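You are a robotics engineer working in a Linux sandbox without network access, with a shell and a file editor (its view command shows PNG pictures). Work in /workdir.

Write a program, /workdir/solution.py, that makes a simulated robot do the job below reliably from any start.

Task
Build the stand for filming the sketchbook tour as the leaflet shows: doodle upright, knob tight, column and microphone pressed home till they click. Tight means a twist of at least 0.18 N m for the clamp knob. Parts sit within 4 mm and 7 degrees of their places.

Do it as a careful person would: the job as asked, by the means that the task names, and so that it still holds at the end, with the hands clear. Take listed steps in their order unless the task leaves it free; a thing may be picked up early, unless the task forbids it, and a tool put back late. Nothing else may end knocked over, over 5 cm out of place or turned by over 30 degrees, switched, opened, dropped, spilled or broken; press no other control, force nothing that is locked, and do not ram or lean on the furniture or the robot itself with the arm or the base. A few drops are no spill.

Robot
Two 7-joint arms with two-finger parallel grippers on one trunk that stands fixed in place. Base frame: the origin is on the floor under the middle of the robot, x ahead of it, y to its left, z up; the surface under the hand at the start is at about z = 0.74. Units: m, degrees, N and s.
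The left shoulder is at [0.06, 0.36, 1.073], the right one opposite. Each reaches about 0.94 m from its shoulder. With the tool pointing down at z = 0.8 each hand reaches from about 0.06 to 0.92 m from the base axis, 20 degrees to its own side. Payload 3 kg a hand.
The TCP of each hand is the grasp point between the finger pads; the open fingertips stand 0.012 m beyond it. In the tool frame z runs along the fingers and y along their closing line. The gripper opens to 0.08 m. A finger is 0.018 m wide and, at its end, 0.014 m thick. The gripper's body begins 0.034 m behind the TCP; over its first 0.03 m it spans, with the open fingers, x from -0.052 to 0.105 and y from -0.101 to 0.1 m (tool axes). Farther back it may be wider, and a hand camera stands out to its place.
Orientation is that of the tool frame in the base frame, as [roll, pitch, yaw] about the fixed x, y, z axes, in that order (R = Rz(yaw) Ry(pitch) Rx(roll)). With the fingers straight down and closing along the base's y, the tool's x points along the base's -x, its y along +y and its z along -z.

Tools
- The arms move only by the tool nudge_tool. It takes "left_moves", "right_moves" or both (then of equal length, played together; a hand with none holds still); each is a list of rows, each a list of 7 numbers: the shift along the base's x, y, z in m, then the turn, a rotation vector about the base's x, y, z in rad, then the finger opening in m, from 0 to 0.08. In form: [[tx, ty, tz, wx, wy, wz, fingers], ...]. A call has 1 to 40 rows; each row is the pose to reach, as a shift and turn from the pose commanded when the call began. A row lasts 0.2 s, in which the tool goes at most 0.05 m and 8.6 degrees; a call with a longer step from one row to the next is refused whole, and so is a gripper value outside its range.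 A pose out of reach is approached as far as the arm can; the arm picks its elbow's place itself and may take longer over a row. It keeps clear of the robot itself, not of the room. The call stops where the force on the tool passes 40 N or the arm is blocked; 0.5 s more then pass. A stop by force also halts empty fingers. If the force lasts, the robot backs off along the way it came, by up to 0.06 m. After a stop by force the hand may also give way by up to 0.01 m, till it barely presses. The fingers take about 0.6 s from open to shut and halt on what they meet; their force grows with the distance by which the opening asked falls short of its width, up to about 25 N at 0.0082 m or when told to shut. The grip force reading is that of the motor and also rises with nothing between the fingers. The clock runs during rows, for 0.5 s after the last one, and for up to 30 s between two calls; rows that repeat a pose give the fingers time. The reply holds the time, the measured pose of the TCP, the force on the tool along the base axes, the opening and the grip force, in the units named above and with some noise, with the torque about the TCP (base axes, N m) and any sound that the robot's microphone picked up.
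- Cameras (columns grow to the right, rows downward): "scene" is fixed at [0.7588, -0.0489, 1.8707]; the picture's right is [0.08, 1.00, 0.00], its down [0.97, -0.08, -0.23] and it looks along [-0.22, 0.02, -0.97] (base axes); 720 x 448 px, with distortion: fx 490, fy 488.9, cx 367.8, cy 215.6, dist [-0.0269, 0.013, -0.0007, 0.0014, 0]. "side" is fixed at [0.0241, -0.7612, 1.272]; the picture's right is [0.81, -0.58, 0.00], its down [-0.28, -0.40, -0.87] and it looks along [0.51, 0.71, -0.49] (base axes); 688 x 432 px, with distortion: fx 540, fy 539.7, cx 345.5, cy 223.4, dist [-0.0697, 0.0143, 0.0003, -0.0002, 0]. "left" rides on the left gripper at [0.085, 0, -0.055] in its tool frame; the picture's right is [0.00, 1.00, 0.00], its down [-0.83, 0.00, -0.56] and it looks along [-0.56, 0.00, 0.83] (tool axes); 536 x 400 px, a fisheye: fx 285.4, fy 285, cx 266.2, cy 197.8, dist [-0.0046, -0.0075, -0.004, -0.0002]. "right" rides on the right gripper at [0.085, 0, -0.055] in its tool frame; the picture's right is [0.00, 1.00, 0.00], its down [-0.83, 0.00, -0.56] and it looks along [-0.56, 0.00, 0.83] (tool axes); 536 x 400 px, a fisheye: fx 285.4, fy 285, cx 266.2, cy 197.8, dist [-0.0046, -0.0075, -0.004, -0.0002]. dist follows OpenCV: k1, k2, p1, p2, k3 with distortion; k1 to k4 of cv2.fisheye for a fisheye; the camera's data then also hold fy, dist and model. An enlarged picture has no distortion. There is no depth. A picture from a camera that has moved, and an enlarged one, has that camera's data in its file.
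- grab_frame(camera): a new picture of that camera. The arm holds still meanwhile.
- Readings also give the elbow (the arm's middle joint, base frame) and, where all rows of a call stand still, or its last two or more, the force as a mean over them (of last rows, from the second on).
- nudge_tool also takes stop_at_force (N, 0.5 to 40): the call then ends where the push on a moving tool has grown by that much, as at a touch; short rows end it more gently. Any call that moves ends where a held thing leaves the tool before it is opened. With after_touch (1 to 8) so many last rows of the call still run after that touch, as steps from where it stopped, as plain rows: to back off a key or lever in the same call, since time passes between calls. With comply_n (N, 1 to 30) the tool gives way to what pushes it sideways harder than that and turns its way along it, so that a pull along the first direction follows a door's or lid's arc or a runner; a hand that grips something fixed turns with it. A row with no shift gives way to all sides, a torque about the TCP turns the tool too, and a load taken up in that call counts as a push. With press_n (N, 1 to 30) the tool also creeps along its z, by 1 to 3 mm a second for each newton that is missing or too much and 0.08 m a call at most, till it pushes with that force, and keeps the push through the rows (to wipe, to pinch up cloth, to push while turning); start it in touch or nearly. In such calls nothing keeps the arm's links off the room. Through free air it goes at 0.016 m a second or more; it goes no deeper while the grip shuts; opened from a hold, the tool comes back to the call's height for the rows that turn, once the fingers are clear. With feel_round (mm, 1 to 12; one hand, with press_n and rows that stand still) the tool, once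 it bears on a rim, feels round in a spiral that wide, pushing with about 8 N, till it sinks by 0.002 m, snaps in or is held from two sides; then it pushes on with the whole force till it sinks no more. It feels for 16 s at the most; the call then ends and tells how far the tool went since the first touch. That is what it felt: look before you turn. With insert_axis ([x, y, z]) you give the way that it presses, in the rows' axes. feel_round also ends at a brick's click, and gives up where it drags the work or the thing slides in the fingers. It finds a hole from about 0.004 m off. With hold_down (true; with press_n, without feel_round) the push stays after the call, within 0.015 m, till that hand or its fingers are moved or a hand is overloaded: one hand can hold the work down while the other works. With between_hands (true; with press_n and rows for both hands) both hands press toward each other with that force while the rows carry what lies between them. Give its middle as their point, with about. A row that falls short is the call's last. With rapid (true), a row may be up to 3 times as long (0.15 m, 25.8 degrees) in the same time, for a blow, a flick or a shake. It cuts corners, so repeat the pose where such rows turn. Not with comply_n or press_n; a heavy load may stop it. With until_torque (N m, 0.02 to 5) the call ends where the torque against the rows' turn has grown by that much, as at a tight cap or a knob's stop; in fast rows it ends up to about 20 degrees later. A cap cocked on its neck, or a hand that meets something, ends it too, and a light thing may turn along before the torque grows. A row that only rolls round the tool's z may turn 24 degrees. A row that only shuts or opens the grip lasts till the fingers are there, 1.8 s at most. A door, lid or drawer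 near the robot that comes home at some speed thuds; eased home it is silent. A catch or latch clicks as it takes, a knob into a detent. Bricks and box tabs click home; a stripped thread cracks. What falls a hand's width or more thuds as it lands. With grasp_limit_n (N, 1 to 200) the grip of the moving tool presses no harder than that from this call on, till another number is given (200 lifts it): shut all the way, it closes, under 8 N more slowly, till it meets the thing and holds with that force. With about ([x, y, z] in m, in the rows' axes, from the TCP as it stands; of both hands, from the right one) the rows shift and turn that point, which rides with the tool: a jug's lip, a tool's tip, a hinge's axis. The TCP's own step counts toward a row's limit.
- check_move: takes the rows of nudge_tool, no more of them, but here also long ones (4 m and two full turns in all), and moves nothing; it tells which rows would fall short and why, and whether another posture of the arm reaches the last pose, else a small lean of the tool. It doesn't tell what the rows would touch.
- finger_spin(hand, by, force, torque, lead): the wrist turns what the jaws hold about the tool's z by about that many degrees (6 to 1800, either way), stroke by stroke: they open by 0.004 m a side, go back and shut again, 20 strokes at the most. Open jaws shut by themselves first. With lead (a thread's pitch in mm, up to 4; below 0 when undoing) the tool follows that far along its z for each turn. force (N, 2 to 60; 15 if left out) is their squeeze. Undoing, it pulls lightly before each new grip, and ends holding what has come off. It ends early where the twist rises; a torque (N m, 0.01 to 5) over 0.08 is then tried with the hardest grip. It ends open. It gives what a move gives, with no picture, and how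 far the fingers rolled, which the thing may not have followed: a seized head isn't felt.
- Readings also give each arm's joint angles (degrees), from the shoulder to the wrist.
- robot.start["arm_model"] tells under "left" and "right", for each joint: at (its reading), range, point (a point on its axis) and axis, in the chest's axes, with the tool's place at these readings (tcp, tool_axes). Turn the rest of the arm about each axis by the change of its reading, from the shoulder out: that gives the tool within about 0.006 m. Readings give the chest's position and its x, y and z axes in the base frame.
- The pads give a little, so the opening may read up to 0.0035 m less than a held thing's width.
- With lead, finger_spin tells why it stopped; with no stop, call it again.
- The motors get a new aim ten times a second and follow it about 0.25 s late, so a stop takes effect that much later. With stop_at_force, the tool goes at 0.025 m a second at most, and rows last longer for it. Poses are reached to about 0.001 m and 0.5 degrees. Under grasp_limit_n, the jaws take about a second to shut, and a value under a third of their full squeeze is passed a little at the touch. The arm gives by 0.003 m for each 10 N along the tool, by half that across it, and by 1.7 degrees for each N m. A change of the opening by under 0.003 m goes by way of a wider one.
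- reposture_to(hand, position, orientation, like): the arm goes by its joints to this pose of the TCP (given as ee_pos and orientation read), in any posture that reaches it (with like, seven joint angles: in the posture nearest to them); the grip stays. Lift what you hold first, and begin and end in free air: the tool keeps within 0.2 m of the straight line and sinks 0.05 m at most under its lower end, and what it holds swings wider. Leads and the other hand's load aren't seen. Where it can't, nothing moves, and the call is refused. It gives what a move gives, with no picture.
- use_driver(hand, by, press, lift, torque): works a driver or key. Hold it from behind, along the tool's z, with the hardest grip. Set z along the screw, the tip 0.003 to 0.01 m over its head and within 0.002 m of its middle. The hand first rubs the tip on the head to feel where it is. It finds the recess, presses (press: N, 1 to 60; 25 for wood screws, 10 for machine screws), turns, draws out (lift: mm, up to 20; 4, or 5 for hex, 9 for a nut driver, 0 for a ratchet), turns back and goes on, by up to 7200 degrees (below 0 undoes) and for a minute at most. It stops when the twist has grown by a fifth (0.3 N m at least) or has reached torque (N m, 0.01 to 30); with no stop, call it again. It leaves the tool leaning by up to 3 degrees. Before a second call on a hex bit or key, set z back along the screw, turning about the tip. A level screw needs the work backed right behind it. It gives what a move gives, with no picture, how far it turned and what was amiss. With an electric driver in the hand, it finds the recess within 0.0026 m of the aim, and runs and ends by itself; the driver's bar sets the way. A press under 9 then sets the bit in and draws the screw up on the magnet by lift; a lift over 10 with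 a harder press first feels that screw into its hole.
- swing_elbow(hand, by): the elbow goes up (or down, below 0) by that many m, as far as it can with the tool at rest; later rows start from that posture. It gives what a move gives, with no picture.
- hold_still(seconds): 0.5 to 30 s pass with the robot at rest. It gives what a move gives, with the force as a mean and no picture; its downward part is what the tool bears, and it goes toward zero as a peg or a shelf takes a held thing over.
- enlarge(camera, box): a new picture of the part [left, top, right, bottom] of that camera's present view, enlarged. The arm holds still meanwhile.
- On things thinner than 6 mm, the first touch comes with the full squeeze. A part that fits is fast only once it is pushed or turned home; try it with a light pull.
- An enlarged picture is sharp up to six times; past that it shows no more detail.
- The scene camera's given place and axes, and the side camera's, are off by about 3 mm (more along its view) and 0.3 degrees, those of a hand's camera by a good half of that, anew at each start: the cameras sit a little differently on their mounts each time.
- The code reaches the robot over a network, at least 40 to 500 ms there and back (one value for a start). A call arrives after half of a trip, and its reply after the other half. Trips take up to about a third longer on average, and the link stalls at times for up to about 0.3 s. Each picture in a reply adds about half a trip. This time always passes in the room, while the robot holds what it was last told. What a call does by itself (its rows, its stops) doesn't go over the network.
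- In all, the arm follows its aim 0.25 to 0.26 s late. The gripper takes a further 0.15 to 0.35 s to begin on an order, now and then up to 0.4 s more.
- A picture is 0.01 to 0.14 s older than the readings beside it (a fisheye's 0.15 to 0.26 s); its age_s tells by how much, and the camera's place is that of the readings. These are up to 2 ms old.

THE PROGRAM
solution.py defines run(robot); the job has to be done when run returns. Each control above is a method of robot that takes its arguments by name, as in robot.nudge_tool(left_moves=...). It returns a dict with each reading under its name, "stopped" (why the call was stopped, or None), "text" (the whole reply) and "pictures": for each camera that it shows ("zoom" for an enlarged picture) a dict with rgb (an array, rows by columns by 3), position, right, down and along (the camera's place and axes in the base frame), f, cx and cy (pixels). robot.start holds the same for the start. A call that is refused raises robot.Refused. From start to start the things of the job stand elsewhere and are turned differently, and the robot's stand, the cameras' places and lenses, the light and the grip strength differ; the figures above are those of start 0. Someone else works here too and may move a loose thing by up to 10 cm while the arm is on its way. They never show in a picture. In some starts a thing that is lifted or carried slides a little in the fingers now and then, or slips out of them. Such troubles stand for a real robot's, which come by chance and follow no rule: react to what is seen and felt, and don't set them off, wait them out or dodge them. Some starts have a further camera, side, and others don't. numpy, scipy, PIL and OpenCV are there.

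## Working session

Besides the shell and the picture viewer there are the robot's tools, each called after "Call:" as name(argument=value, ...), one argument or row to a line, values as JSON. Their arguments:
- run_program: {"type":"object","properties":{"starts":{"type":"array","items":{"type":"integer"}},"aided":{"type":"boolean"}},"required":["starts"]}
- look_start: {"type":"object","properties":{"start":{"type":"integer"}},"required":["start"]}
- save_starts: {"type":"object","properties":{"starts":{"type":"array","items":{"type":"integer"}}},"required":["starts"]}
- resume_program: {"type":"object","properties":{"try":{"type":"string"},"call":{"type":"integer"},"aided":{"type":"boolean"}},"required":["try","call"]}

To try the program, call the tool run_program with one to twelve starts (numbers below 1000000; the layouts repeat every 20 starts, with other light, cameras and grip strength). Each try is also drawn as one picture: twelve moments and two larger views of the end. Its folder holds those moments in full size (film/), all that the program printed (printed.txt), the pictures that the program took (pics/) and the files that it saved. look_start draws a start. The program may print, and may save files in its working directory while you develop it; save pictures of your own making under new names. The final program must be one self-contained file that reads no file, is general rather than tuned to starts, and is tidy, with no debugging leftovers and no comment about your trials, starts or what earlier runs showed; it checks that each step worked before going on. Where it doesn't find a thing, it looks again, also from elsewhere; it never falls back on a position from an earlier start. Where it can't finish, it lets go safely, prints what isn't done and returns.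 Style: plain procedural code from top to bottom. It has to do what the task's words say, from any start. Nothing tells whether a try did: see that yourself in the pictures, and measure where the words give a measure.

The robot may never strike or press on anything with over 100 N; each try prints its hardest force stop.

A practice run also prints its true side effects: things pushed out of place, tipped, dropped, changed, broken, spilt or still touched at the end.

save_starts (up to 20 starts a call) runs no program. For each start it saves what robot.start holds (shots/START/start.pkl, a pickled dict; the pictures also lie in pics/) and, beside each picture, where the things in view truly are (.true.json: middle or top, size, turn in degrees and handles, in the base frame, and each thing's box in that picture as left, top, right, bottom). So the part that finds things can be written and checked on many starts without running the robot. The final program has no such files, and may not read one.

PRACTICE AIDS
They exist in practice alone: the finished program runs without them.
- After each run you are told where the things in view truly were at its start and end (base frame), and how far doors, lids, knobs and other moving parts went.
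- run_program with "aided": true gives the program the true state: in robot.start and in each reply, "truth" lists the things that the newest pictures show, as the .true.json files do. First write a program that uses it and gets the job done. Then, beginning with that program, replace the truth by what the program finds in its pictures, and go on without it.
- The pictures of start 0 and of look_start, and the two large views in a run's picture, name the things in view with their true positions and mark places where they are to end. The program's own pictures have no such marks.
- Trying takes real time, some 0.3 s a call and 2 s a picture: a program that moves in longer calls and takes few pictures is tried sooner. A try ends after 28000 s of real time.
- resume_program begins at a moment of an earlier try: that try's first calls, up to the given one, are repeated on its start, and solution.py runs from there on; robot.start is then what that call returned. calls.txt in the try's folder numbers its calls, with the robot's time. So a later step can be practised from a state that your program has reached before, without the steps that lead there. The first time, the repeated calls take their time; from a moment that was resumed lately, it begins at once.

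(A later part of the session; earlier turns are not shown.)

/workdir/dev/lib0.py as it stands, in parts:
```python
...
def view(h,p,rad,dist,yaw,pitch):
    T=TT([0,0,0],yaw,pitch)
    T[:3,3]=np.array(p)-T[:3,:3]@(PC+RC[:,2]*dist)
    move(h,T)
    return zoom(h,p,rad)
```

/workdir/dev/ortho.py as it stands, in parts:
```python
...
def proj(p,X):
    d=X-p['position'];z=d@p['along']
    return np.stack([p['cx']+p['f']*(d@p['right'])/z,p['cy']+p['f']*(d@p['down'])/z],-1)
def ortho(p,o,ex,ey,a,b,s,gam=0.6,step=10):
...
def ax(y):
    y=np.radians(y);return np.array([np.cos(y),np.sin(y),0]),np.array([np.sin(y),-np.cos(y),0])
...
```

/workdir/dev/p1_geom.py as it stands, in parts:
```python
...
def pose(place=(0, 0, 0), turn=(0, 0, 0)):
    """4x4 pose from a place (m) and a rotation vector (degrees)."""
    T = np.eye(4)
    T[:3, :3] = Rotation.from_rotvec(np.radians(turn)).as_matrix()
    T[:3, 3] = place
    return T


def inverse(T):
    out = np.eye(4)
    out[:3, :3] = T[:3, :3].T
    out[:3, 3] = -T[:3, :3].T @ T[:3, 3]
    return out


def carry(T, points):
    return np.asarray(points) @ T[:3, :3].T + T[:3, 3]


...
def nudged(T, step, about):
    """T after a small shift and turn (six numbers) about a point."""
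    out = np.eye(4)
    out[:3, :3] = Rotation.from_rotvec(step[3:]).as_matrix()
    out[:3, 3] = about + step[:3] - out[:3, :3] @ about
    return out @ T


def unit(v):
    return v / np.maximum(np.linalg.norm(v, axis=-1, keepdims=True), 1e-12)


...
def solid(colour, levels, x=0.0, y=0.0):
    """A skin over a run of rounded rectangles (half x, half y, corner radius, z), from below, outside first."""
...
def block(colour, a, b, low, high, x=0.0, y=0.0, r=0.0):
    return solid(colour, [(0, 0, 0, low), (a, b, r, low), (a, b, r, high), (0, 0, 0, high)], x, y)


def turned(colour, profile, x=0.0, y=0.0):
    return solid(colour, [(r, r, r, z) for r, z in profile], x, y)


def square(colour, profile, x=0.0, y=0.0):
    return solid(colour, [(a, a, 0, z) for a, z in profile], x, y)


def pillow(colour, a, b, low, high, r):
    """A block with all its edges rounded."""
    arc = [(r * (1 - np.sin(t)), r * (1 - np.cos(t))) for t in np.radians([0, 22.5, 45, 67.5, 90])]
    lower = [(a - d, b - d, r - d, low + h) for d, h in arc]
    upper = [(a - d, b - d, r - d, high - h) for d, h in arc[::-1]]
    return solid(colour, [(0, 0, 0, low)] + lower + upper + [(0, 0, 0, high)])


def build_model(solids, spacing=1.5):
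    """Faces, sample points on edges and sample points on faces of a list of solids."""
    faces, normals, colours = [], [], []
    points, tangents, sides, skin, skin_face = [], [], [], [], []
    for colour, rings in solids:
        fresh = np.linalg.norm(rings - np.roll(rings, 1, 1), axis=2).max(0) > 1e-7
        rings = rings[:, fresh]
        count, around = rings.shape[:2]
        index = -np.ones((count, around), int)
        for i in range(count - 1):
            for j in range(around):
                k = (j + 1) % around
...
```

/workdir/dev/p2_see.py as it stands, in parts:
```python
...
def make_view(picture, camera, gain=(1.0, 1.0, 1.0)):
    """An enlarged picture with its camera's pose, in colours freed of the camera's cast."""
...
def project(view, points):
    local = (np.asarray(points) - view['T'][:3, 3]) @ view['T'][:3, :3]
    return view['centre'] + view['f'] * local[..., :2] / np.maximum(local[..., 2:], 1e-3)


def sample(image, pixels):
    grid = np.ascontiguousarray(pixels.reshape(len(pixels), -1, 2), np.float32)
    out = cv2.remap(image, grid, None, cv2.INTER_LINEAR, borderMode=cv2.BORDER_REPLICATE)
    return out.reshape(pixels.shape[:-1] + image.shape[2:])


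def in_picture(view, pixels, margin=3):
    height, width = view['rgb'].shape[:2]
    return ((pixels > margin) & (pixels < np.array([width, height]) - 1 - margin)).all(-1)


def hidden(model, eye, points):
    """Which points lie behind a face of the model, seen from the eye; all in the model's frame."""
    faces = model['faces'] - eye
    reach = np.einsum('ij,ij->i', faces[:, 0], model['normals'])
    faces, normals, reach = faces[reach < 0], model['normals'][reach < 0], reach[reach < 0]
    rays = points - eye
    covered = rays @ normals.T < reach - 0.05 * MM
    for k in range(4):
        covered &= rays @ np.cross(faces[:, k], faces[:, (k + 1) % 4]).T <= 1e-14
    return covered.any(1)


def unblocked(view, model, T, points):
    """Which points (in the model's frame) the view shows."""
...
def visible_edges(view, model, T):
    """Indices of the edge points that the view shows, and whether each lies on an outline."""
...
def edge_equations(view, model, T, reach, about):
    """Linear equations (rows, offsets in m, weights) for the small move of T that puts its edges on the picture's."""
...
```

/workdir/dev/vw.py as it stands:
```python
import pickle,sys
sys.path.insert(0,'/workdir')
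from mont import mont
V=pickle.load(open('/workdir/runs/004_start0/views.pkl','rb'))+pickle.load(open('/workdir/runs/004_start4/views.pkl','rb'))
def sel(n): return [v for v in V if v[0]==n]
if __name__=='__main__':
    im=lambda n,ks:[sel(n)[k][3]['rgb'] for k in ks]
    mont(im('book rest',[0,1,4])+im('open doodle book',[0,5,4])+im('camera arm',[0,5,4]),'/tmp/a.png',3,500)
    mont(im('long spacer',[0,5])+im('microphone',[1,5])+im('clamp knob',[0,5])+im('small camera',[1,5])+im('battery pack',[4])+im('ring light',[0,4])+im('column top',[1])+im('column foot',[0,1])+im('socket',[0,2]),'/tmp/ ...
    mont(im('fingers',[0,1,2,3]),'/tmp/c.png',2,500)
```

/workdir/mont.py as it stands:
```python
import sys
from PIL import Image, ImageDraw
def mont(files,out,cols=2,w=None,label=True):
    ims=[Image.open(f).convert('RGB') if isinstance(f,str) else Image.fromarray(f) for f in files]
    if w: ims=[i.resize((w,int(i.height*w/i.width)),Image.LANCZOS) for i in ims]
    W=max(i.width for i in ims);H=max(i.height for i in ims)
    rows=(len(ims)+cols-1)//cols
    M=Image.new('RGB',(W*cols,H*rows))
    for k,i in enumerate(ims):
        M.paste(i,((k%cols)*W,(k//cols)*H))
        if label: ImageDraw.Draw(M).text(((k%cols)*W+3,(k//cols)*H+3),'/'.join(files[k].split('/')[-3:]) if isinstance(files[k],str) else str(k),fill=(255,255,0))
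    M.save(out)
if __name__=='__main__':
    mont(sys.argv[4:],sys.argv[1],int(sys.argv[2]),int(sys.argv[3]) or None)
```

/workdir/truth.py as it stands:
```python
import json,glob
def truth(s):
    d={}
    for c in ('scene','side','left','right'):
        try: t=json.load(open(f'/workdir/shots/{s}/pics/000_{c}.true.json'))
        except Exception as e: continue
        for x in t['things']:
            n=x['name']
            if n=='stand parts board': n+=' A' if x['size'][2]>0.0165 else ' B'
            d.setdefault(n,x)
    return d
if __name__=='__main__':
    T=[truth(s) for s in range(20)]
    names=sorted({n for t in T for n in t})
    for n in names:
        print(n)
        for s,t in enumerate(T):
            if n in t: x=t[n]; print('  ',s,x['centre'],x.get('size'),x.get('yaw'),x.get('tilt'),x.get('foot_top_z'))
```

Call:
run_program(
  starts=[1,2,5,8,9,12,16,18],
  aided=true,
)

```text
start 1: the program ran to its end; ended at 66 s after 54 calls; force stops 0; side effects: none; picture: runs/005_start1/film.png
truly, at the start (base frame, m): long spacer middle [0.675, -0.445, 0.77], turned -154.0 degrees; ring light middle [0.473, 0.23, 0.757], turned -94.0 degrees; short spacer middle [0.667, -0.53, 0.758], turned 96.0 degrees; camera arm middle [0.676, -0.294, 0.751], turned 5.0 degrees; small camera middle [0.372, -0.179, 0.758], turned 120.0 degrees; battery pack middle [0.368, -0.063, 0.75], turned 46.0 degrees; book rest middle [0.478, -0.365, 0.756], turned -90.0 degrees; open doodle book middle [0.383, -0.475, 0.758], turned -90.0 degrees; square column middle [0.616, 0.17, 0.763], turned -110.0 degrees; clamp knob middle [0.527, -0.5, 0.755], turned 132.0 degrees; microphone middle [0.439, -0.227, 0.761], turned 22.0 degrees; stand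 parts board middle [0.483, -0.405, 0.747], turned -90.0 degrees; filming stand base middle [0.56, -0.1, 0.762], turned -90.0 degrees; stand parts board middle [0.505, 0.17, 0.749], turned -94.0 degrees; yellow t-shirt middle [0.711, -0.678, 0.777], its own corners (two of the hem, then the upper outer ends) [[0.63, -0.634, 0.742], [0.798, -0.609, 0.752], [0.776, -0.664, 0.741], [0.676, -0.679, 0.741]], the middle of its top edge [0.798, -0.739, 0.746], 19% lying open; filming stand leaflet middle [0.843, -0.074, 0.873], turned -89.0 degrees
truly, at the end (base frame, m): long spacer middle [0.675, -0.445, 0.77], turned -154.0 degrees; ring light middle [0.473, 0.23, 0.757], turned -94.0 degrees; short spacer middle [0.667, -0.53, 0.758], turned 96.0 degrees; camera arm middle [0.676, -0.294, 0.751], turned 5.0 degrees; small camera middle [0.372, -0.179, 0.758], turned 120.0 degrees; battery pack middle [0.368, -0.063, 0.75], turned 46.0 degrees; book rest middle [0.478, -0.365, 0.756], turned -90.0 degrees; open doodle book middle [0.383, -0.475, 0.758], turned -90.0 degrees; square column middle [0.616, 0.17, 0.763], turned -110.0 degrees; clamp knob middle [0.527, -0.5, 0.755], turned 132.0 degrees; microphone middle [0.439, -0.227, 0.761], turned 22.0 degrees

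start 2: the program ran to its end; ended at 85 s after 64 calls; force stops 0; side effects: none; picture: runs/005_start2/film.png
truly, at the start (base frame, m): long spacer middle [0.505, -0.01, 0.77], turned 115.0 degrees; ring light middle [0.59, 0.377, 0.757], turned -87.0 degrees; short spacer middle [0.783, -0.1, 0.758], turned 87.0 degrees; camera arm middle [0.724, -0.315, 0.757], turned 108.0 degrees; small camera middle [0.609, 0.273, 0.765], turned -179.0 degrees; battery pack middle [0.499, 0.125, 0.75], turned -32.0 degrees; book rest middle [0.585, -0.179, 0.756], turned 111.0 degrees; open doodle book middle [0.51, -0.295, 0.758], turned -90.0 degrees; square column middle [0.739, 0.333, 0.763], turned -102.0 degrees; clamp knob middle [0.478, -0.404, 0.749], turned -28.0 degrees; microphone middle [0.809, -0.219, 0.761], turned 151.0 degrees; stand parts board middle [0.61, -0.225, 0.747], turned -90.0 degrees; stand parts board middle [0.629, 0.321, 0.749], turned -87.0 degrees; filming stand base middle [0.66, 0.05, 0.762], turned -90.0 degrees
truly, at the end (base frame, m): long spacer middle [0.505, -0.01, 0.77], turned 115.0 degrees; ring light middle [0.59, 0.377, 0.757], turned -87.0 degrees; short spacer middle [0.783, -0.1, 0.758], turned 87.0 degrees; camera arm middle [0.724, -0.315, 0.757], turned 108.0 degrees; small camera middle [0.609, 0.273, 0.765], turned -179.0 degrees; battery pack middle [0.499, 0.125, 0.75], turned -32.0 degrees; book rest middle [0.585, -0.179, 0.756], turned 111.0 degrees; open doodle book middle [0.51, -0.295, 0.758], turned -90.0 degrees; square column middle [0.739, 0.333, 0.763], turned -102.0 degrees; clamp knob middle [0.478, -0.404, 0.749], turned -28.0 degrees; microphone middle [0.809, -0.219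, 0.761], turned 151.0 degrees; stand parts board middle [0.629, 0.321, 0.749], turned -87.0 degrees; stand parts board middle [0.61, -0.225, 0.747], turned -90.0 degrees; filming stand base middle [0.66, 0.05, 0.762], turned -90.0 degrees

start 5: the program ran to its end; ended at 89 s after 54 calls; force stops 0; side effects: none; picture: runs/005_start5/film.png
truly, at the start (base frame, m): long spacer middle [0.736, -0.08, 0.77], turned -26.0 degrees; ring light middle [0.541, 0.392, 0.757], turned -91.0 degrees; short spacer middle [0.577, -0.392, 0.758], turned 88.0 degrees; camera arm middle [0.703, -0.334, 0.756], turned 63.0 degrees; small camera middle [0.432, 0.138, 0.758], turned 34.0 degrees; battery pack middle [0.425, 0.026, 0.75], turned -96.0 degrees; book rest middle [0.552, -0.225, 0.756], turned 86.0 degrees; open doodle book middle [0.448, -0.274, 0.758], turned -102.0 degrees; square column middle [0.687, 0.339, 0.763], turned -107.0 degrees; clamp knob middle [0.396, -0.124, 0.749], turned -36.0 degrees; microphone middle [0.581, -0.088, 0.761], turned 134.0 degrees; filming stand base middle [0.61, 0.05, 0.762], turned -90.0 degrees; stand parts board middle [0.577, 0.333, 0.749], turned -91.0 degrees; stand parts board middle [0.56, -0.225, 0.747], turned -102.0 degrees; filming stand leaflet middle [0.881, 0.041, 0.873], turned -93.0 degrees; yellow t-shirt middle [0.761, -0.528, 0.777], its own corners (two of the hem, then the upper outer ends) [[0.68, -0.484, 0.742], [0.848, -0.459, 0.752], [0.826, -0.514, 0.741], [0.726, -0.529, 0.741]], the middle of its top edge [0.848, -0.589, 0.746], 19% lying open
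truly, at the end (base frame, m): long spacer middle [0.736, -0.08, 0.77], turned -26.0 degrees; ring light middle [0.541, 0.392, 0.757], turned -91.0 degrees; short spacer middle [0.577, -0.392, 0.758], turned 88.0 degrees; camera arm middle [0.703, -0.334, 0.756], turned 63.0 degrees; small camera middle [0.432, 0.138, 0.758], turned 34.0 degrees; battery pack middle [0.425, 0.026, 0.75], turned -96.0 degrees; book rest middle [0.552, -0.225, 0.756], turned 86.0 degrees; open doodle book middle [0.448, -0.274, 0.758], turned -102.0 degrees; square column middle [0.687, 0.339, 0.763], turned -107.0 degrees; clamp knob middle [0.396, -0.124, 0.749], turned -36.0 degrees; microphone middle [0.581, -0.088, 0.761], turned 134.0 degrees

start 8: the program ran to its end; ended at 90 s after 54 calls; force stops 0; side effects: none; picture: runs/005_start8/film.png
truly, at the start (base frame, m): long spacer middle [0.339, -0.386, 0.77], turned -171.0 degrees; ring light middle [0.429, 0.361, 0.757], turned -64.0 degrees; short spacer middle [0.454, -0.39, 0.758], turned 131.0 degrees; camera arm middle [0.551, -0.205, 0.757], turned -17.0 degrees; small camera middle [0.341, -0.043, 0.758], turned 158.0 degrees; battery pack middle [0.352, 0.042, 0.75], turned 164.0 degrees; book rest middle [0.383, -0.174, 0.756], turned 69.0 degrees; open doodle book middle [0.36, -0.295, 0.758], turned -90.0 degrees; square column middle [0.55, 0.308, 0.763], turned -110.0 degrees; clamp knob middle [0.741, -0.22, 0.749], turned -30.0 degrees; microphone middle [0.583, -0.341, 0.767], turned -95.0 degrees; filming stand leaflet middle [0.732, 0.04, 0.873], turned -89.0 degrees; stand parts board middle [0.46, -0.225, 0.747], turned -90.0 degrees; filming stand base middle [0.51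, 0.05, 0.762], turned -90.0 degrees; yellow t-shirt middle [0.661, -0.528, 0.777], its own corners (two of the hem, then the upper outer ends) [[0.58, -0.484, 0.742], [0.748, -0.459, 0.752], [0.726, -0.514, 0.741], [0.626, -0.529, 0.741]], the middle of its top edge [0.748, -0.589, 0.746], 19% lying open; stand parts board middle [0.44, 0.301, 0.749], turned -90.0 degrees
truly, at the end (base frame, m): long spacer middle [0.339, -0.386, 0.77], turned -171.0 degrees; ring light middle [0.429, 0.361, 0.757], turned -64.0 degrees; short spacer middle [0.454, -0.39, 0.758], turned 131.0 degrees; camera arm middle [0.551, -0.205, 0.757], turned -17.0 degrees; small camera middle [0.341, -0.043, 0.758], turned 158.0 degrees; battery pack middle [0.352, 0.042, 0.75], turned 164.0 degrees; book rest middle [0.383, -0.174, 0.756], turned 69.0 degrees; open doodle book middle [0.36, -0.295, 0.758], turned -90.0 degrees; square column middle [0.55, 0.308, 0.763], turned -110.0 degrees; clamp knob middle [0.741, -0.22, 0.749], turned -30.0 degrees; microphone middle [0.583, -0.341, 0.767], turned -95.0 degrees

start 9: the program ran to its end; ended at 87 s after 54 calls; force stops 0; side effects: none; picture: runs/005_start9/film.png
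truly, at the start (base frame, m): long spacer middle [0.485, -0.188, 0.776], turned 88.0 degrees; ring light middle [0.577, 0.275, 0.757], turned -92.0 degrees; short spacer middle [0.544, -0.219, 0.763], turned 49.0 degrees; camera arm middle [0.726, -0.323, 0.757], turned -94.0 degrees; small camera middle [0.504, 0.029, 0.758], turned -46.0 degrees; battery pack middle [0.48, 0.173, 0.759], turned -109.0 degrees; book rest middle [0.607, -0.258, 0.756], turned -91.0 degrees; open doodle book middle [0.511, -0.367, 0.758], turned -91.0 degrees; square column middle [0.722, 0.219, 0.763], turned -86.0 degrees; clamp knob middle [0.493, -0.084, 0.749], turned -166.0 degrees; microphone middle [0.437, -0.222, 0.761], turned -140.0 degrees; stand parts board middle [0.612, -0.298, 0.747], turned -91.0 degrees; stand parts board middle [0.612, 0.216, 0.749], turned -92.0 degrees; filming stand base middle [0.66, -0.05, 0.762], turned -90.0 degrees; filming stand leaflet middle [0.944, 0.022, 0.873], turned -82.0 degrees
truly, at the end (base frame, m): long spacer middle [0.485, -0.188, 0.776], turned 88.0 degrees; ring light middle [0.577, 0.275, 0.757], turned -92.0 degrees; short spacer middle [0.544, -0.219, 0.763], turned 49.0 degrees; camera arm middle [0.726, -0.323, 0.757], turned -94.0 degrees; small camera middle [0.504, 0.029, 0.758], turned -46.0 degrees; battery pack middle [0.48, 0.173, 0.759], turned -109.0 degrees; book rest middle [0.607, -0.258, 0.756], turned -91.0 degrees; open doodle book middle [0.511, -0.367, 0.758], turned -91.0 degrees; square column middle [0.722, 0.219, 0.763], turned -86.0 degrees; clamp knob middle [0.493, -0.084, 0.749], turned -166.0 degrees; microphone middle [0.437, -0.222, 0.761], turned -140.0 degrees

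start 12: the program ran to its end; ended at 68 s after 54 calls; force stops 0; side effects: none; picture: runs/005_start12/film.png
truly, at the start (base frame, m): long spacer middle [0.678, -0.404, 0.77], turned -151.0 degrees; ring light middle [0.503, 0.386, 0.757], turned -79.0 degrees; short spacer middle [0.473, -0.015, 0.758], turned 77.0 degrees; camera arm middle [0.747, -0.191, 0.757], turned -142.0 degrees; small camera middle [0.548, 0.202, 0.764], turned -30.0 degrees; battery pack middle [0.802, 0.327, 0.75], turned -11.0 degrees; book rest middle [0.603, -0.165, 0.756], turned -89.0 degrees; open doodle book middle [0.51, -0.277, 0.758], turned -89.0 degrees; square column middle [0.719, 0.313, 0.763], turned -84.0 degrees; clamp knob middle [0.516, -0.189, 0.755], turned 82.0 degrees; microphone middle [0.815, -0.327, 0.761], turned 59.0 degrees; stand parts board middle [0.609, -0.205, 0.747], turned -89.0 degrees; stand parts board middle [0.609, 0.313, 0.749], turned -93.0 degrees; filming stand base middle [0.66, 0.05, 0.762], turned -90.0 degrees; yellow t-shirt middle [0.811, -0.529, 0.777], its own corners (two of the hem, then the upper outer ends) [[0.73, -0.484, 0.742], [0.898, -0.46, 0.752], [0.876, -0.514, 0.741], [0.776, -0.53, 0.741]], the middle of its top edge [0.898, -0.589, 0.746], 19% lying open
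truly, at the end (base frame, m): long spacer middle [0.678, -0.404, 0.77], turned -151.0 degrees; ring light middle [0.503, 0.386, 0.757], turned -79.0 degrees; short spacer middle [0.473, -0.015, 0.758], turned 77.0 degrees; camera arm middle [0.747, -0.191, 0.757], turned -142.0 degrees; small camera middle [0.548, 0.202, 0.764], turned -30.0 degrees; battery pack middle [0.802, 0.327, 0.75], turned -11.0 degrees; book rest middle [0.603, -0.165, 0.756], turned -89.0 degrees; open doodle book middle [0.51, -0.277, 0.758], turned -89.0 degrees; square column middle [0.719, 0.313, 0.763], turned -84.0 degrees; clamp knob middle [0.516, -0.189, 0.755], turned 82.0 degrees; microphone middle [0.815, -0.327, 0.761], turned 59.0 degrees

start 16: the program ran to its end; ended at 73 s after 54 calls; force stops 0; side effects: none; picture: runs/005_start16/film.png
truly, at the start (base frame, m): long spacer middle [0.797, -0.25, 0.77], turned -19.0 degrees; ring light middle [0.573, 0.283, 0.757], turned -90.0 degrees; short spacer middle [0.503, -0.064, 0.758], turned -131.0 degrees; camera arm middle [0.616, -0.318, 0.757], turned 167.0 degrees; small camera middle [0.655, 0.171, 0.765], turned 158.0 degrees; battery pack middle [0.462, 0.059, 0.75], turned -69.0 degrees; book rest middle [0.899, -0.336, 0.75], turned 30.0 degrees; open doodle book middle [0.51, -0.395, 0.758], turned -90.0 degrees; square column middle [0.72, 0.232, 0.763], turned -120.0 degrees; clamp knob middle [0.628, -0.5, 0.749], turned 49.0 degrees; microphone middle [0.674, -0.182, 0.761], turned 65.0 degrees; stand parts board middle [0.61, -0.325, 0.747], turned -90.0 degrees; stand parts board middle [0.61, 0.225, 0.749], turned -90.0 degrees; filming stand base middle [0.66, -0.05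, 0.762], turned -90.0 degrees; filming stand leaflet middle [0.933, 0.028, 0.873], turned -80.0 degrees
truly, at the end (base frame, m): long spacer middle [0.797, -0.25, 0.77], turned -19.0 degrees; ring light middle [0.573, 0.283, 0.757], turned -90.0 degrees; short spacer middle [0.503, -0.064, 0.758], turned -131.0 degrees; camera arm middle [0.616, -0.318, 0.757], turned 167.0 degrees; small camera middle [0.655, 0.171, 0.765], turned 158.0 degrees; battery pack middle [0.462, 0.059, 0.75], turned -69.0 degrees; book rest middle [0.899, -0.336, 0.75], turned 30.0 degrees; open doodle book middle [0.51, -0.395, 0.758], turned -90.0 degrees; square column middle [0.72, 0.232, 0.763], turned -120.0 degrees; clamp knob middle [0.628, -0.5, 0.749], turned 49.0 degrees; microphone middle [0.674, -0.182, 0.761], turned 65.0 degrees

start 18: the program ran to its end; ended at 77 s after 54 calls; force stops 0; side effects: none; picture: runs/005_start18/film.png
truly, at the start (base frame, m): long spacer middle [0.756, -0.083, 0.77], turned -74.0 degrees; ring light middle [0.523, 0.433, 0.757], turned -90.0 degrees; short spacer middle [0.738, -0.347, 0.758], turned -84.0 degrees; camera arm middle [0.655, -0.149, 0.757], turned -180.0 degrees; small camera middle [0.398, 0.202, 0.758], turned 89.0 degrees; battery pack middle [0.429, 0.339, 0.756], turned 123.0 degrees; book rest middle [0.47, -0.099, 0.756], turned 4.0 degrees; open doodle book middle [0.46, -0.245, 0.758], turned -90.0 degrees; square column middle [0.67, 0.382, 0.763], turned -83.0 degrees; clamp knob middle [0.538, -0.368, 0.749], turned -78.0 degrees; microphone middle [0.695, -0.252, 0.767], turned -117.0 degrees; stand parts board middle [0.56, -0.175, 0.747], turned -90.0 degrees;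 stand parts board middle [0.56, 0.375, 0.749], turned -90.0 degrees; filming stand base middle [0.61, 0.1, 0.762], turned -90.0 degrees; filming stand leaflet middle [0.897, 0.096, 0.873], turned -89.0 degrees
truly, at the end (base frame, m): long spacer middle [0.756, -0.083, 0.77], turned -74.0 degrees; ring light middle [0.523, 0.433, 0.757], turned -90.0 degrees; short spacer middle [0.738, -0.347, 0.758], turned -84.0 degrees; camera arm middle [0.655, -0.149, 0.757], turned -180.0 degrees; small camera middle [0.398, 0.202, 0.758], turned 89.0 degrees; battery pack middle [0.429, 0.339, 0.756], turned 123.0 degrees; book rest middle [0.47, -0.099, 0.756], turned 4.0 degrees; open doodle book middle [0.46, -0.245, 0.758], turned -90.0 degrees; square column middle [0.67, 0.382, 0.763], turned -83.0 degrees; clamp knob middle [0.538, -0.368, 0.749], turned -78.0 degrees; microphone middle [0.695, -0.252, 0.767], turned -117.0 degrees
```

```bash
cd /workdir; ls runs; df -h /workdir | tail -1; du -sh runs
```

```text
001_start0
003_start0
004_start0
004_start4
005_start1
005_start12
005_start16
005_start18
005_start2
005_start5
005_start8
005_start9
/dev/vda        252G  1.9G   80G   3% /
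392M	runs
```

```bash
cd /workdir; cat > dev/o2.py <<'E'
import sys;sys.path.insert(0,'/workdir/dev')
from ortho import *
G=[v for v in pickle.load(open('/workdir/runs/005_start2/views.pkl','rb')) if v[0]=='grip']
X=np.array([1,0,0.]);Z=np.array([0,0,-1.])
o=lambda k,dz,a,b,s:ortho(G[k][3],G[k][2][:3,3]+[0,0,dz],X,Z,a,b,s,0.7)
a=o(0,.1,140,130,2.5);b=o(2,.1,140,130,2.5);c=o(1,.0,110,60,3);d=o(3,.0,60,60,5)
M=np.zeros((1260,1400,3),np.uint8);M[:650,:700]=a;M[:650,700:]=b;M[650:1010,:660]=c;M[650:1250,700:1300]=d
cv2.imwrite('/tmp/a.png',M[...,::-1]);print([g[2][:3,3] for g in G],G[0][3]['position'])
V8=pickle.load(open('/workdir/runs/005_start8/views.pkl','rb'))
def mos(V,*args):
    out=None
    for v in V[:9]:
        p=dict(v[3]);im=ortho(p,*args);p['rgb']=np.full_like(p['rgb'],255)
        u,w=np.meshgrid(np.arange(-args[3]*args[5],args[3]*args[5])/args[5],np.arange(-args[4]*args[5],args[4]*args[5])/args[5])
        m=proj(p,np.array(args[0])+(u[...,None]*args[1]+w[...,None]*args[2])/1000);k=(m>2).all(-1)&(m[...,0]<p['rgb'].shape[1]-3)&(m[...,1]<p['rgb'].shape[0]-3)
        if out is None: out=im*0
        out[k]=im[k]
    return out
a=mos(V8,[0.44,0.301,0.752],*ax(-90),150,150,2.4,0.8)
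b=mos(V8,[0.46,-0.225,0.75],*ax(-90),150,150,2.4,0.8)
cv2.imwrite('/tmp/b.png',np.hstack([a,b])[...,::-1])
E
python3 dev/o2.py
```

```text
[array([0.5006, 0.2168, 1.047 ]), array([0.5006, 0.2168, 1.047 ]), array([0.5006, 0.221 , 1.0514]), array([0.5006, 0.221 , 1.0514])] [ 0.4999 -0.2447  1.0425]
```

View /tmp/a.png

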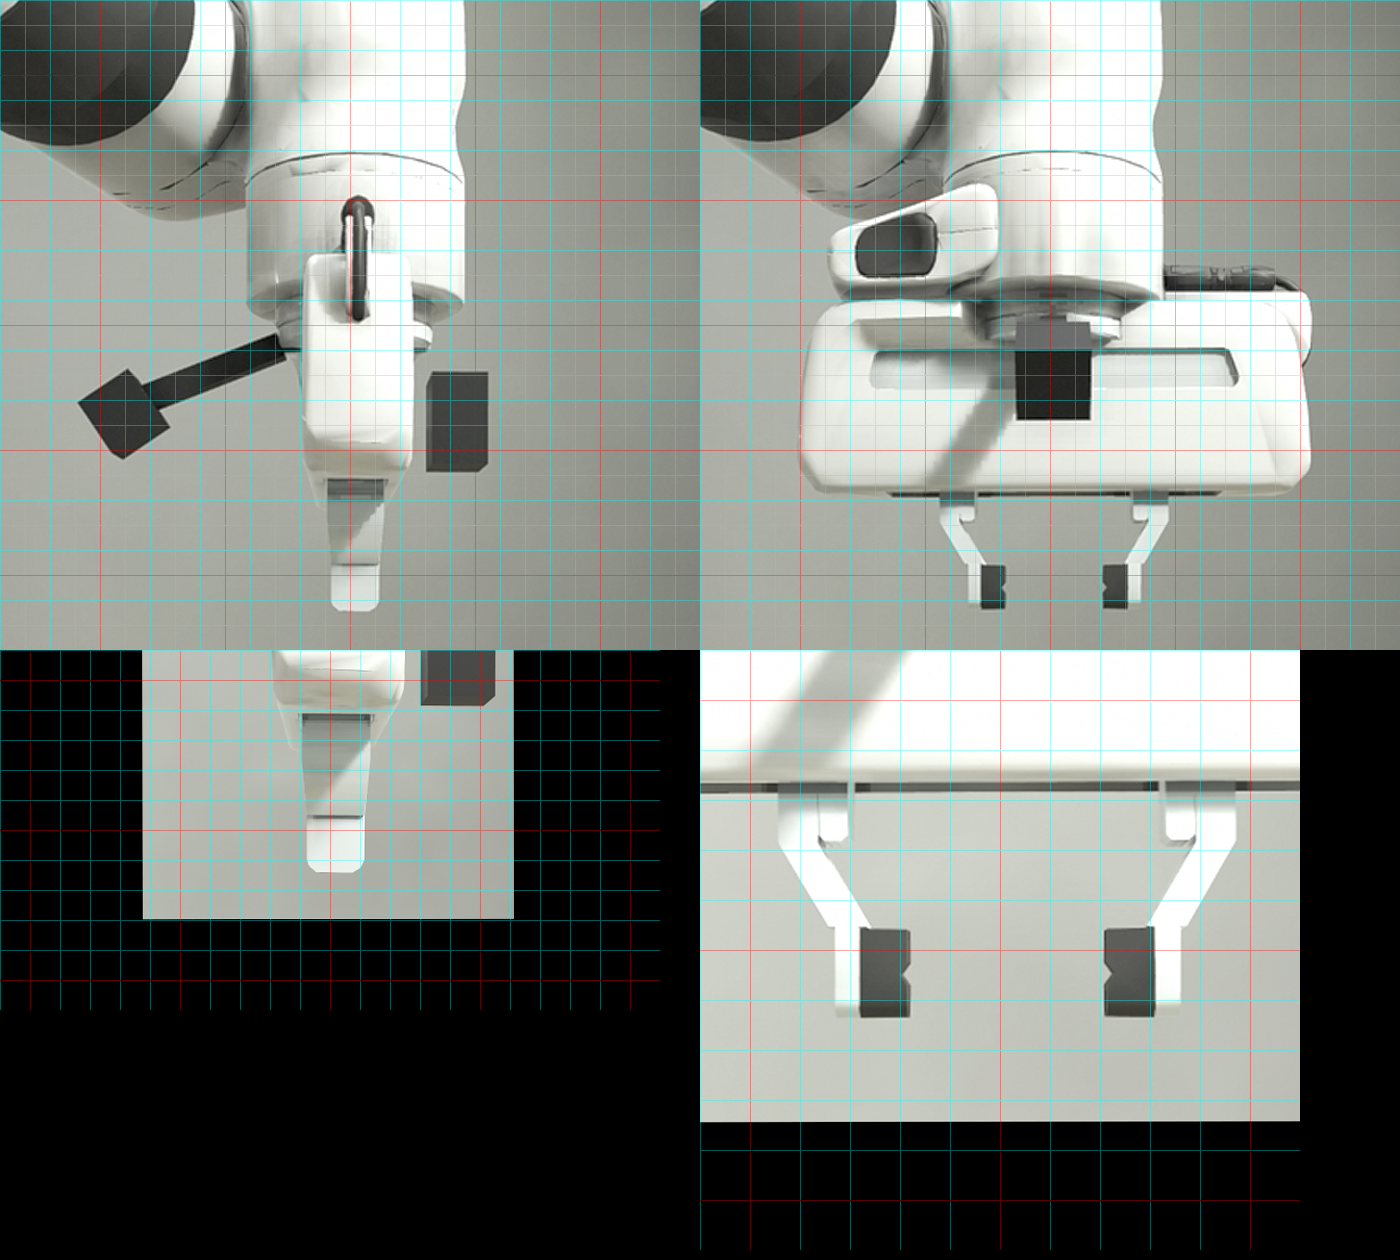

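View /tmp/b.png

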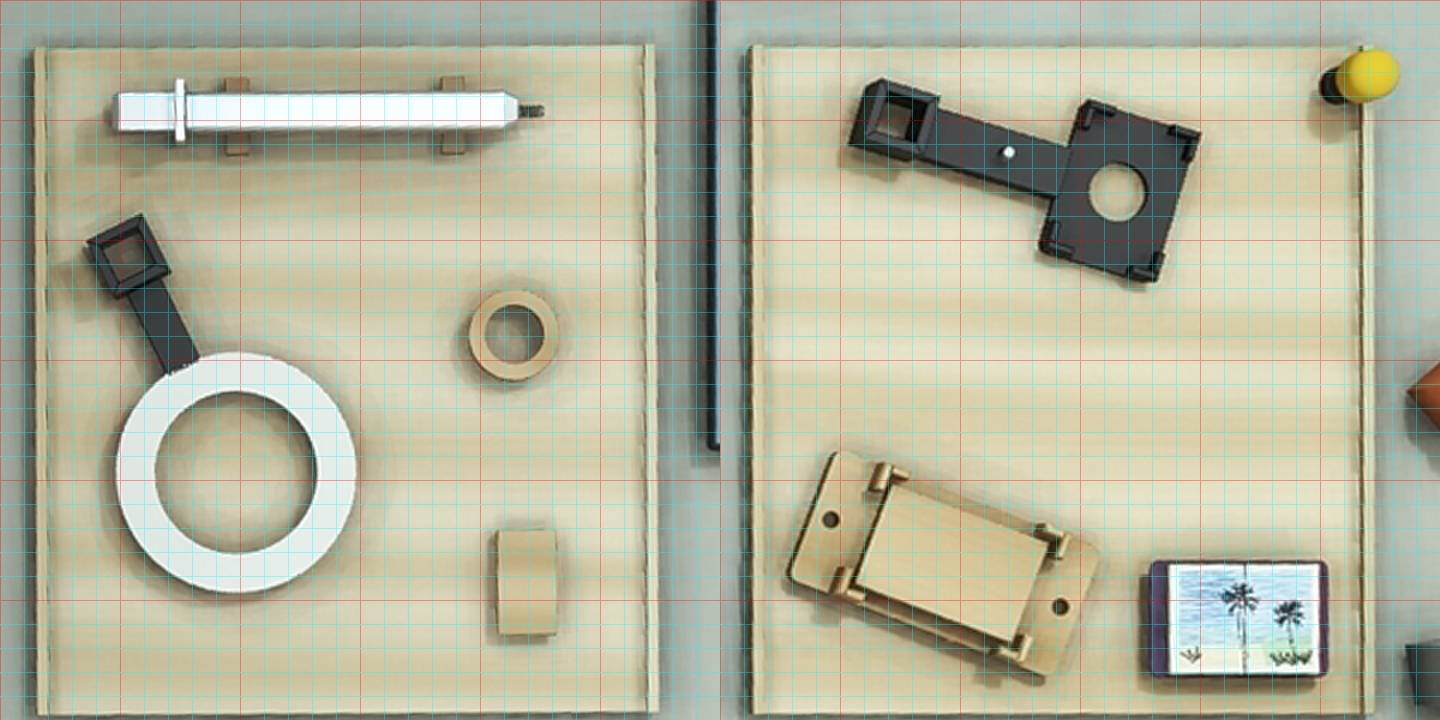

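```bash
cd /workdir; cat > dev/p1b_parts.py <<'E'


def sleeve(colour, height):
    return square(colour, [(8.7, 0), (13, 0), (13, height), (8.7, height), (8.7, 0)])


def pin(low, high, x, y):
    return turned('steel', [(2.9, low), (2.9, high - 1.5), (1.9, high), (0, high)], x, y)


def brackets(colour, a, b, thick, long, low, high, x=0.0):
    """Four corner angles."""
    out = []
    for sx, sy in [(1, 1), (1, -1), (-1, 1), (-1, -1)]:
        out.append(block(colour, thick / 2, long / 2, low, high, x + sx * (a - thick / 2), sy * (b - long / 2)))
        out.append(block(colour, (long - thick) / 2, thick / 2, low, high,
                         x + sx * (a - (long + thick) / 2), sy * (b - thick / 2)))
    return out


def finger(side, opening):
    """One finger in the tool frame."""
    levels = [(10.5, 11, 26, -34), (10.5, 11, 26, -23), (9, 7, 14.5, -5.1), (8.8, 0, 14.5, -5), (8.8, 0, 14.5, 12.3)]
    rings = []
    for half, inner, outer, z in levels:
        low, high = sorted(side * (opening / MM / 2 + y) for y in (inner, outer))
        rings.append([[half, high, z], [-half, high, z], [-half, low, z], [half, low, z]])
    rings = np.array(rings) * MM
    ends = np.repeat(rings.mean(1, keepdims=True), 4, 1)
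    return 'black', np.concatenate([ends[:1], rings, ends[-1:]])


# Every part has its origin on its underside, and the axes that it has in the finished stand:
# z up, x from the book toward the column.
BOARD = [block('board', 140, 130, 0, 6), block('board', 140, 2, 6, 10, y=128), block('board', 140, 2, 6, 10, y=-128)]
SOLIDS = {
    'base': [block('black', 100, 100, 0, 13.9, r=2), block('blue', 98, 98, 13.9, 14.3),
             square('black', [(19, 14.3), (19, 44), (10.2, 44), (10.2, 14.3)], 70),
             solid('black', [(36.5, 19.5, 0, 14.3), (36.5, 19.5, 0, 17.5), (32.6, 15.6, 0, 17.5),
                             (32.6, 15.6, 0, 14.3)], 55, -62),
             pin(14.3, 21, -30, 51.5), pin(14.3, 21, -30, -51.5)],
    'battery': [pillow('green', 32, 15, 0, 20, 2.7)],
    'rest': [block('wood', 29, 59, 0, 8.4, r=4), block('wood', 22.5, 35.5, 8.4, 13),
             *[turned('hole', [(3.7, 8.4), (3.7, 8.5), (0, 8.5)], 0, y) for y in (51.5, -51.5)],
             *brackets('wood', 29.2, 41.7, 3.7, 12, 8.4, 20)],
    'book': [block('purple', 24.5, 37, 0, 2.2, r=3), block('page', 22.5, 31.1, 2.2, 6.5)],
    'column': [square('steel', [(0, 0), (6.5, 0), (8, 2.5), (8, 26.2), (12.8, 26.2), (12.8, 30.2), (7.6, 30.2),
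                                (7.6, 164), (5.4, 169), (0, 169)]),
               turned('steel', [(2.9, 169), (2.9, 177), (1.4, 179.3), (0, 179.3)])],
    'long spacer': [sleeve('grey', 60)],
    'ring light': [sleeve('black', 22), block('black', 19, 8, 0, 11, -32),
                   turned('white', [(34, 3), (50, 3), (50, 11.8), (34, 11.8), (34, 3)], -100)],
    'short spacer': [sleeve('orange', 35)],
    'arm': [sleeve('black', 22), block('black', 31, 10.8, 0, 9.7, -44), pin(9.7, 16.3, -48, 0),
            solid('black', [(12.2, 12.2, 12.2, 0), (24.8, 32.8, 2, 0), (24.8, 32.8, 2, 5), (12.2, 12.2, 12.2, 5),
                            (12.2, 12.2, 12.2, 0)], -100),
            *brackets('black', 24.8, 32.8, 3.3, 12.3, 5, 10, -100)],
    'knob': [turned('red', [(3.2, 0), (13.2, 0), (13.2, 4.2), (15.9, 4.2), (15.9, 18), (3.2, 18), (3.2, 0)])],
    'microphone': [turned('black', [(0, 0), (8, 0), (8, 20)]),
                   turned('yellow', [(0, 20), (8.6, 20), (10.6, 23), (10.6, 34), (9.7, 37.3), (7.8, 39.6), (4.6, 41.3),
                                     (0, 42)])],
    'camera': [turned('black', [(0, 0), (11, 0), (11, 11)]), pillow('teal', 20, 28, 11, 37, 4),
               block('black', 15, 22, 37, 37.2)],
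    'left board': BOARD + [block('board', 16, 5, 6, 15, 110, 45), block('board', 16, 5, 6, 15, 110, -45),
                           block('board', 22, 12, 6, 14, -85, -75),
                           turned('board', [(19, 6), (19, 18), (12, 18), (12, 6)], 19, -70)],
    'right board': BOARD,
    'leaflet': [solid('paper', [(0, 0, 0, 0), (96.5, 210, 0, 0), (3, 210, 0, 265), (0, 0, 0, 265)])],
}
E
cat > dev/off.py <<'E'
import sys,pickle,glob,time;sys.path.insert(0,'/workdir')
from mont import mont
from truth import truth
for f in ('p1_geom','p1b_parts','p2_see'): exec(open(f'/workdir/dev/{f}.py').read())
NAMES={'base':'filming stand base','battery':'battery pack','rest':'book rest','book':'open doodle book','column':'square column','long spacer':'long spacer','ring light':'ring light','short spacer':'short spacer','arm':'camera arm','knob':'clamp knob','microphone':'microphone','camera':'small camera','left board':'stand parts board A','right board':'stand parts board B','leaflet':'filming stand leaflet'}
def true_pose(s,n,M):
    t=truth(s%20).get(NAMES[n])
    if t is None: return None
    if n=='column': return pose(t['centre'],(0,0,truth(s%20)['stand parts board A']['yaw']+90))@pose(turn=(90,0,0))@pose(-M[n]['middle'])
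    return pose(t['centre'],(0,0,t['yaw']+90))@pose(-M[n]['middle']*[1,1,0]-[0,0,t['size'][2]/2])
def overlay(view,items,gam=0.8,r=10):
    im=np.ascontiguousarray((255*np.clip(view['rgb']/255,0,1)**gam).astype(np.uint8))
    for model,T in items:
        idx,out=visible_edges(view,model,T)
        for p,o in zip(project(view,carry(T,model['points'][idx])),out): cv2.circle(im,(int(p[0]*16),int(p[1]*16)),r,(255,0,255) if o else (0,255,255),-1,cv2.LINE_AA,4)
    return im
E
cat >> dev/p2_see.py <<'E'


def stitch(tiles):
    """One picture from enlarged pictures of a fixed camera."""
    f = min(tile['f'] for tile in tiles)
    spans = np.array([[(np.array(corner) - [tile['cx'], tile['cy']]) * f / tile['f']
                       for corner in ([0, 0], tile['rgb'].shape[1::-1])] for tile in tiles])
    centre = -spans[:, 0].min(0)
    size = tuple(int(n) for n in spans[:, 1].max(0) + centre)
    rgb = np.zeros((size[1], size[0], 3), np.uint8)
    for tile, span in zip(tiles, spans):
        warp = np.column_stack([np.eye(2) * f / tile['f'], span[0] + centre])
        covered = cv2.warpAffine(np.full(tile['rgb'].shape[:2], 255, np.uint8), warp, size) == 255
        rgb[covered] = cv2.warpAffine(tile['rgb'], warp, size)[covered]
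    return dict(tiles[0], rgb=rgb, f=f, cx=centre[0], cy=centre[1])


def floor_plan(view, low, high, z, cell):
    """The picture as it falls on a level plane (rows along x, columns along y), and where it has data."""
    xs, ys = (np.arange(low[k], high[k], cell) for k in (0, 1))
    grid = np.stack([*np.meshgrid(xs, ys, indexing='ij'), np.full((len(xs), len(ys)), z)], -1)
    pixels = project(view, grid)
    spread = np.median(np.linalg.norm(np.diff(pixels[::8, ::8], axis=0), axis=2)) / 8
    rgb = cv2.GaussianBlur(view['rgb'], (0, 0), 0.4 * spread) if spread > 1.5 else view['rgb']
    return sample(rgb, pixels), in_picture(view, pixels), grid
E
cat > dev/col.py <<'E'
exec(open('/workdir/dev/off.py').read())
M={n:build_model(SOLIDS[n],4 if 'board' in n or n=='leaflet' else 1.5) for n in SOLIDS}
TABLE=np.array([135,138,125.])
def tone(rgb):
    l=np.log(rgb+15);return np.stack([l[...,0]-l[...,1],l[...,2]-l[...,1],l.mean(-1)],-1)
def gain(view):
    im,ok,_=floor_plan(view,(0.42,-0.75),(1.0,0.35),0.74,0.006);px=im[ok];t=tone(px)
    m=np.array([0,-0.08,np.median(t[:,2])])
    for w in (0.12,0.08,0.05,0.04,0.04):
        k=np.exp(-(((t-m)/[w,w*1.3,0.35])**2).sum(1)/2);m=k@t/k.sum()
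    return TABLE/(k@px/k.sum())
st={}
def fit(v,m,T):
    for reach in (8,6,4,3,2,2):
        ab=carry(T,m['middle']);A,r,w,_=edge_equations(v,m,T,reach*MM,ab);w=w/(1+(r/(reach*MM*.4))**2)
        T=nudged(T,np.linalg.solve(A.T@(A*w[:,None])+np.diag([.1,.1,1e3,1,1,1e-4]),A.T@(w*r)),ab)
    return T
for s in (1,2,5,8,9,12,16,18):
    V=pickle.load(open(f'/workdir/runs/005_start{s}/views.pkl','rb'))
    P=[('scene',stitch([v[3] for v in V[:9]]))]+[(v[1],v[3]) for v in V if v[0]=='over']
    for c,p in P:
        g=gain(make_view(p,c));v=make_view(p,c,g);blue=''
        for n in M:
            T=true_pose(s,n,M)
            if T is None or not in_picture(v,project(v,carry(T,M[n]['middle'])),25): continue
            m=M[n];T=fit(v,m,T);eye=carry(inverse(T),v['T'][:3,3])
            k=np.flatnonzero(np.einsum('ij,ij->i',m['normals'][m['skin_face']],unit(eye-m['skin']))>0.3);k=k[unblocked(v,m,T,m['skin'][k])]
            px=sample(v['rgb'],project(v,carry(T,m['skin'][k])))
            for cl in set(m['colours']):
                q=px[m['colours'][m['skin_face'][k]]==cl]
                if len(q)>3: st.setdefault((str(cl),n),[]).append(tone(q[np.random.randint(len(q),size=100)]))
                if cl=='blue': blue=np.median(q,0).round()
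        print(s,c,g.round(2),blue)
for k in sorted(st):
    t=np.concatenate(st[k]);print(k,len(st[k]),*[np.percentile(t[:,i],[8,50,92]).round(2) for i in range(3)],(np.exp(np.median(t[:,2])+np.array([np.median(t[:,0]),0,np.median(t[:,1])])-(np.median(t[:,0])+np.median(t[:,1]))/3)-15).round())
print(tone(TABLE))
E
time python3 dev/col.py
```

```text
1 scene [0.95 0.99 1.01] [ 94. 128. 141.]
1 left [1.11 1.13 1.16] 
1 right [1.04 1.09 1.11] [ 81. 119. 133.]
2 scene [0.69 0.69 0.68] [ 90. 120. 128.]
2 left [0.73 0.75 0.74] [110. 133. 139.]
2 right [0.65 0.65 0.64] 
5 scene [0.79 0.8  0.79] [ 98. 128. 138.]
5 left [0.84 0.85 0.83] [104. 136. 146.]
5 right [0.83 0.81 0.79] 
8 scene [0.92 0.88 0.87] [103. 135. 149.]
8 left [0.93 1.   1.04] [107. 143. 155.]
8 right [0.87 0.8  0.79] 
9 scene [0.8  0.78 0.75] [ 89. 121. 132.]
9 left [0.92 0.94 0.92] 
9 right [0.81 0.82 0.82] [ 79. 113. 125.]
12 scene [0.82 0.85 0.86] [ 90. 120. 131.]
12 left [0.78 0.8  0.8 ] [100. 124. 134.]
12 right [0.84 0.85 0.86] 
16 scene [0.8  0.8  0.83] [ 92. 122. 132.]
16 left [0.76 0.81 0.84] 
16 right [0.83 0.83 0.88] [ 86. 117. 129.]
18 scene [1.04 1.06 1.12] [ 96. 127. 140.]
18 left [0.9  0.91 0.93] [ 99. 130. 142.]
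18 right [0.9  0.9  0.95] 
('black', 'arm') 16 [-0.02 -0.    0.08] [-0.18 -0.02  0.01] [3.21 3.98 4.35] [39. 39. 38.]
('black', 'base') 16 [-0.24 -0.04  0.  ] [-0.09 -0.01  0.08] [3.28 3.87 4.75] [32. 34. 33.]
('black', 'camera') 16 [-0.5  -0.03  0.  ] [-0.08 -0.03  0.02] [3.33 3.72 4.82] [26. 27. 26.]
('black', 'microphone') 6 [0.02 0.12 0.28] [-1.24 -0.31 -0.12] [3.12 3.4  4.35] [21. 17.  8.]
('black', 'ring light') 16 [-0.01  0.02  0.09] [-0.22 -0.04  0.01] [2.99 3.72 4.13] [27. 27. 25.]
('blue', 'base') 16 [-0.31 -0.24 -0.03] [-0.03  0.07  0.09] [4.03 4.87 4.99] [ 93. 123. 134.]
('board', 'left board') 16 [-0.01  0.07  0.12] [-0.31 -0.22 -0.05] [4.17 5.   5.22] [153. 141. 110.]
('board', 'right board') 16 [0.01 0.07 0.13] [-0.3  -0.2  -0.07] [4.2  5.11 5.24] [172. 159. 127.]
('green', 'battery') 15 [-0.84 -0.67 -0.33] [-0.72 -0.58 -0.38] [3.71 4.37 4.69] [ 46. 105.  52.]
('grey', 'long spacer') 14 [-0.05 -0.03  0.02] [-0.11 -0.04 -0.  ] [3.43 4.3  5.01] [59. 61. 58.]
('hole', 'rest') 15 [0.1  0.16 0.31] [-0.56 -0.33 -0.24] [3.47 4.37 5.09] [83. 68. 45.]
('orange', 'short spacer') 15 [0.07 0.55 0.84] [-0.74 -0.53 -0.11] [3.3  4.18 4.83] [98. 50. 23.]
('page', 'book') 16 [-0.17 -0.08  0.04] [-0.13 -0.    0.08] [4.69 5.2  5.34] [157. 172. 172.]
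('paper', 'leaflet') 6 [-0.1   0.    0.02] [-0.11 -0.06 -0.02] [4.17 5.16 5.27] [164. 163. 153.]
('purple', 'book') 16 [0.04 0.13 0.21] [-0.21  0.    0.25] [3.89 4.32 5.05] [67. 57. 57.]
('red', 'knob') 16 [0.09 0.93 1.29] [-0.19 -0.1  -0.07] [3.69 4.36 4.76] [136.  45.  39.]
('steel', 'arm') 16 [-0.02  0.    0.04] [-0.17 -0.06 -0.01] [3.63 3.99 5.16] [40. 40. 37.]
('steel', 'base') 16 [-0.32 -0.21 -0.05] [-0.    0.05  0.09] [3.99 4.65 5.2 ] [ 75.  96. 101.]
('steel', 'column') 16 [-0.02 -0.    0.12] [-0.29 -0.05 -0.01] [4.34 4.89 5.36] [120. 120. 113.]
('teal', 'camera') 16 [-0.66 -0.47 -0.13] [-0.19 -0.1  -0.06] [3.8  4.4  4.74] [47. 84. 74.]
('white', 'ring light') 16 [-0.01 -0.    0.02] [-0.09 -0.05 -0.03] [4.86 5.26 5.39] [181. 181. 172.]
('wood', 'rest') 15 [0.11 0.14 0.22] [-0.41 -0.31 -0.25] [4.09 4.95 5.12] [157. 135.  95.]
('yellow', 'microphone') 14 [-0.01  0.16  0.27] [-1.39 -1.21 -0.09] [4.18 4.71 5.07] [171. 142.  32.]
[-0.01980263 -0.0887955   4.99423855]
real	0m12.855s
user	0m16.652s
sys	0m1.348s
```

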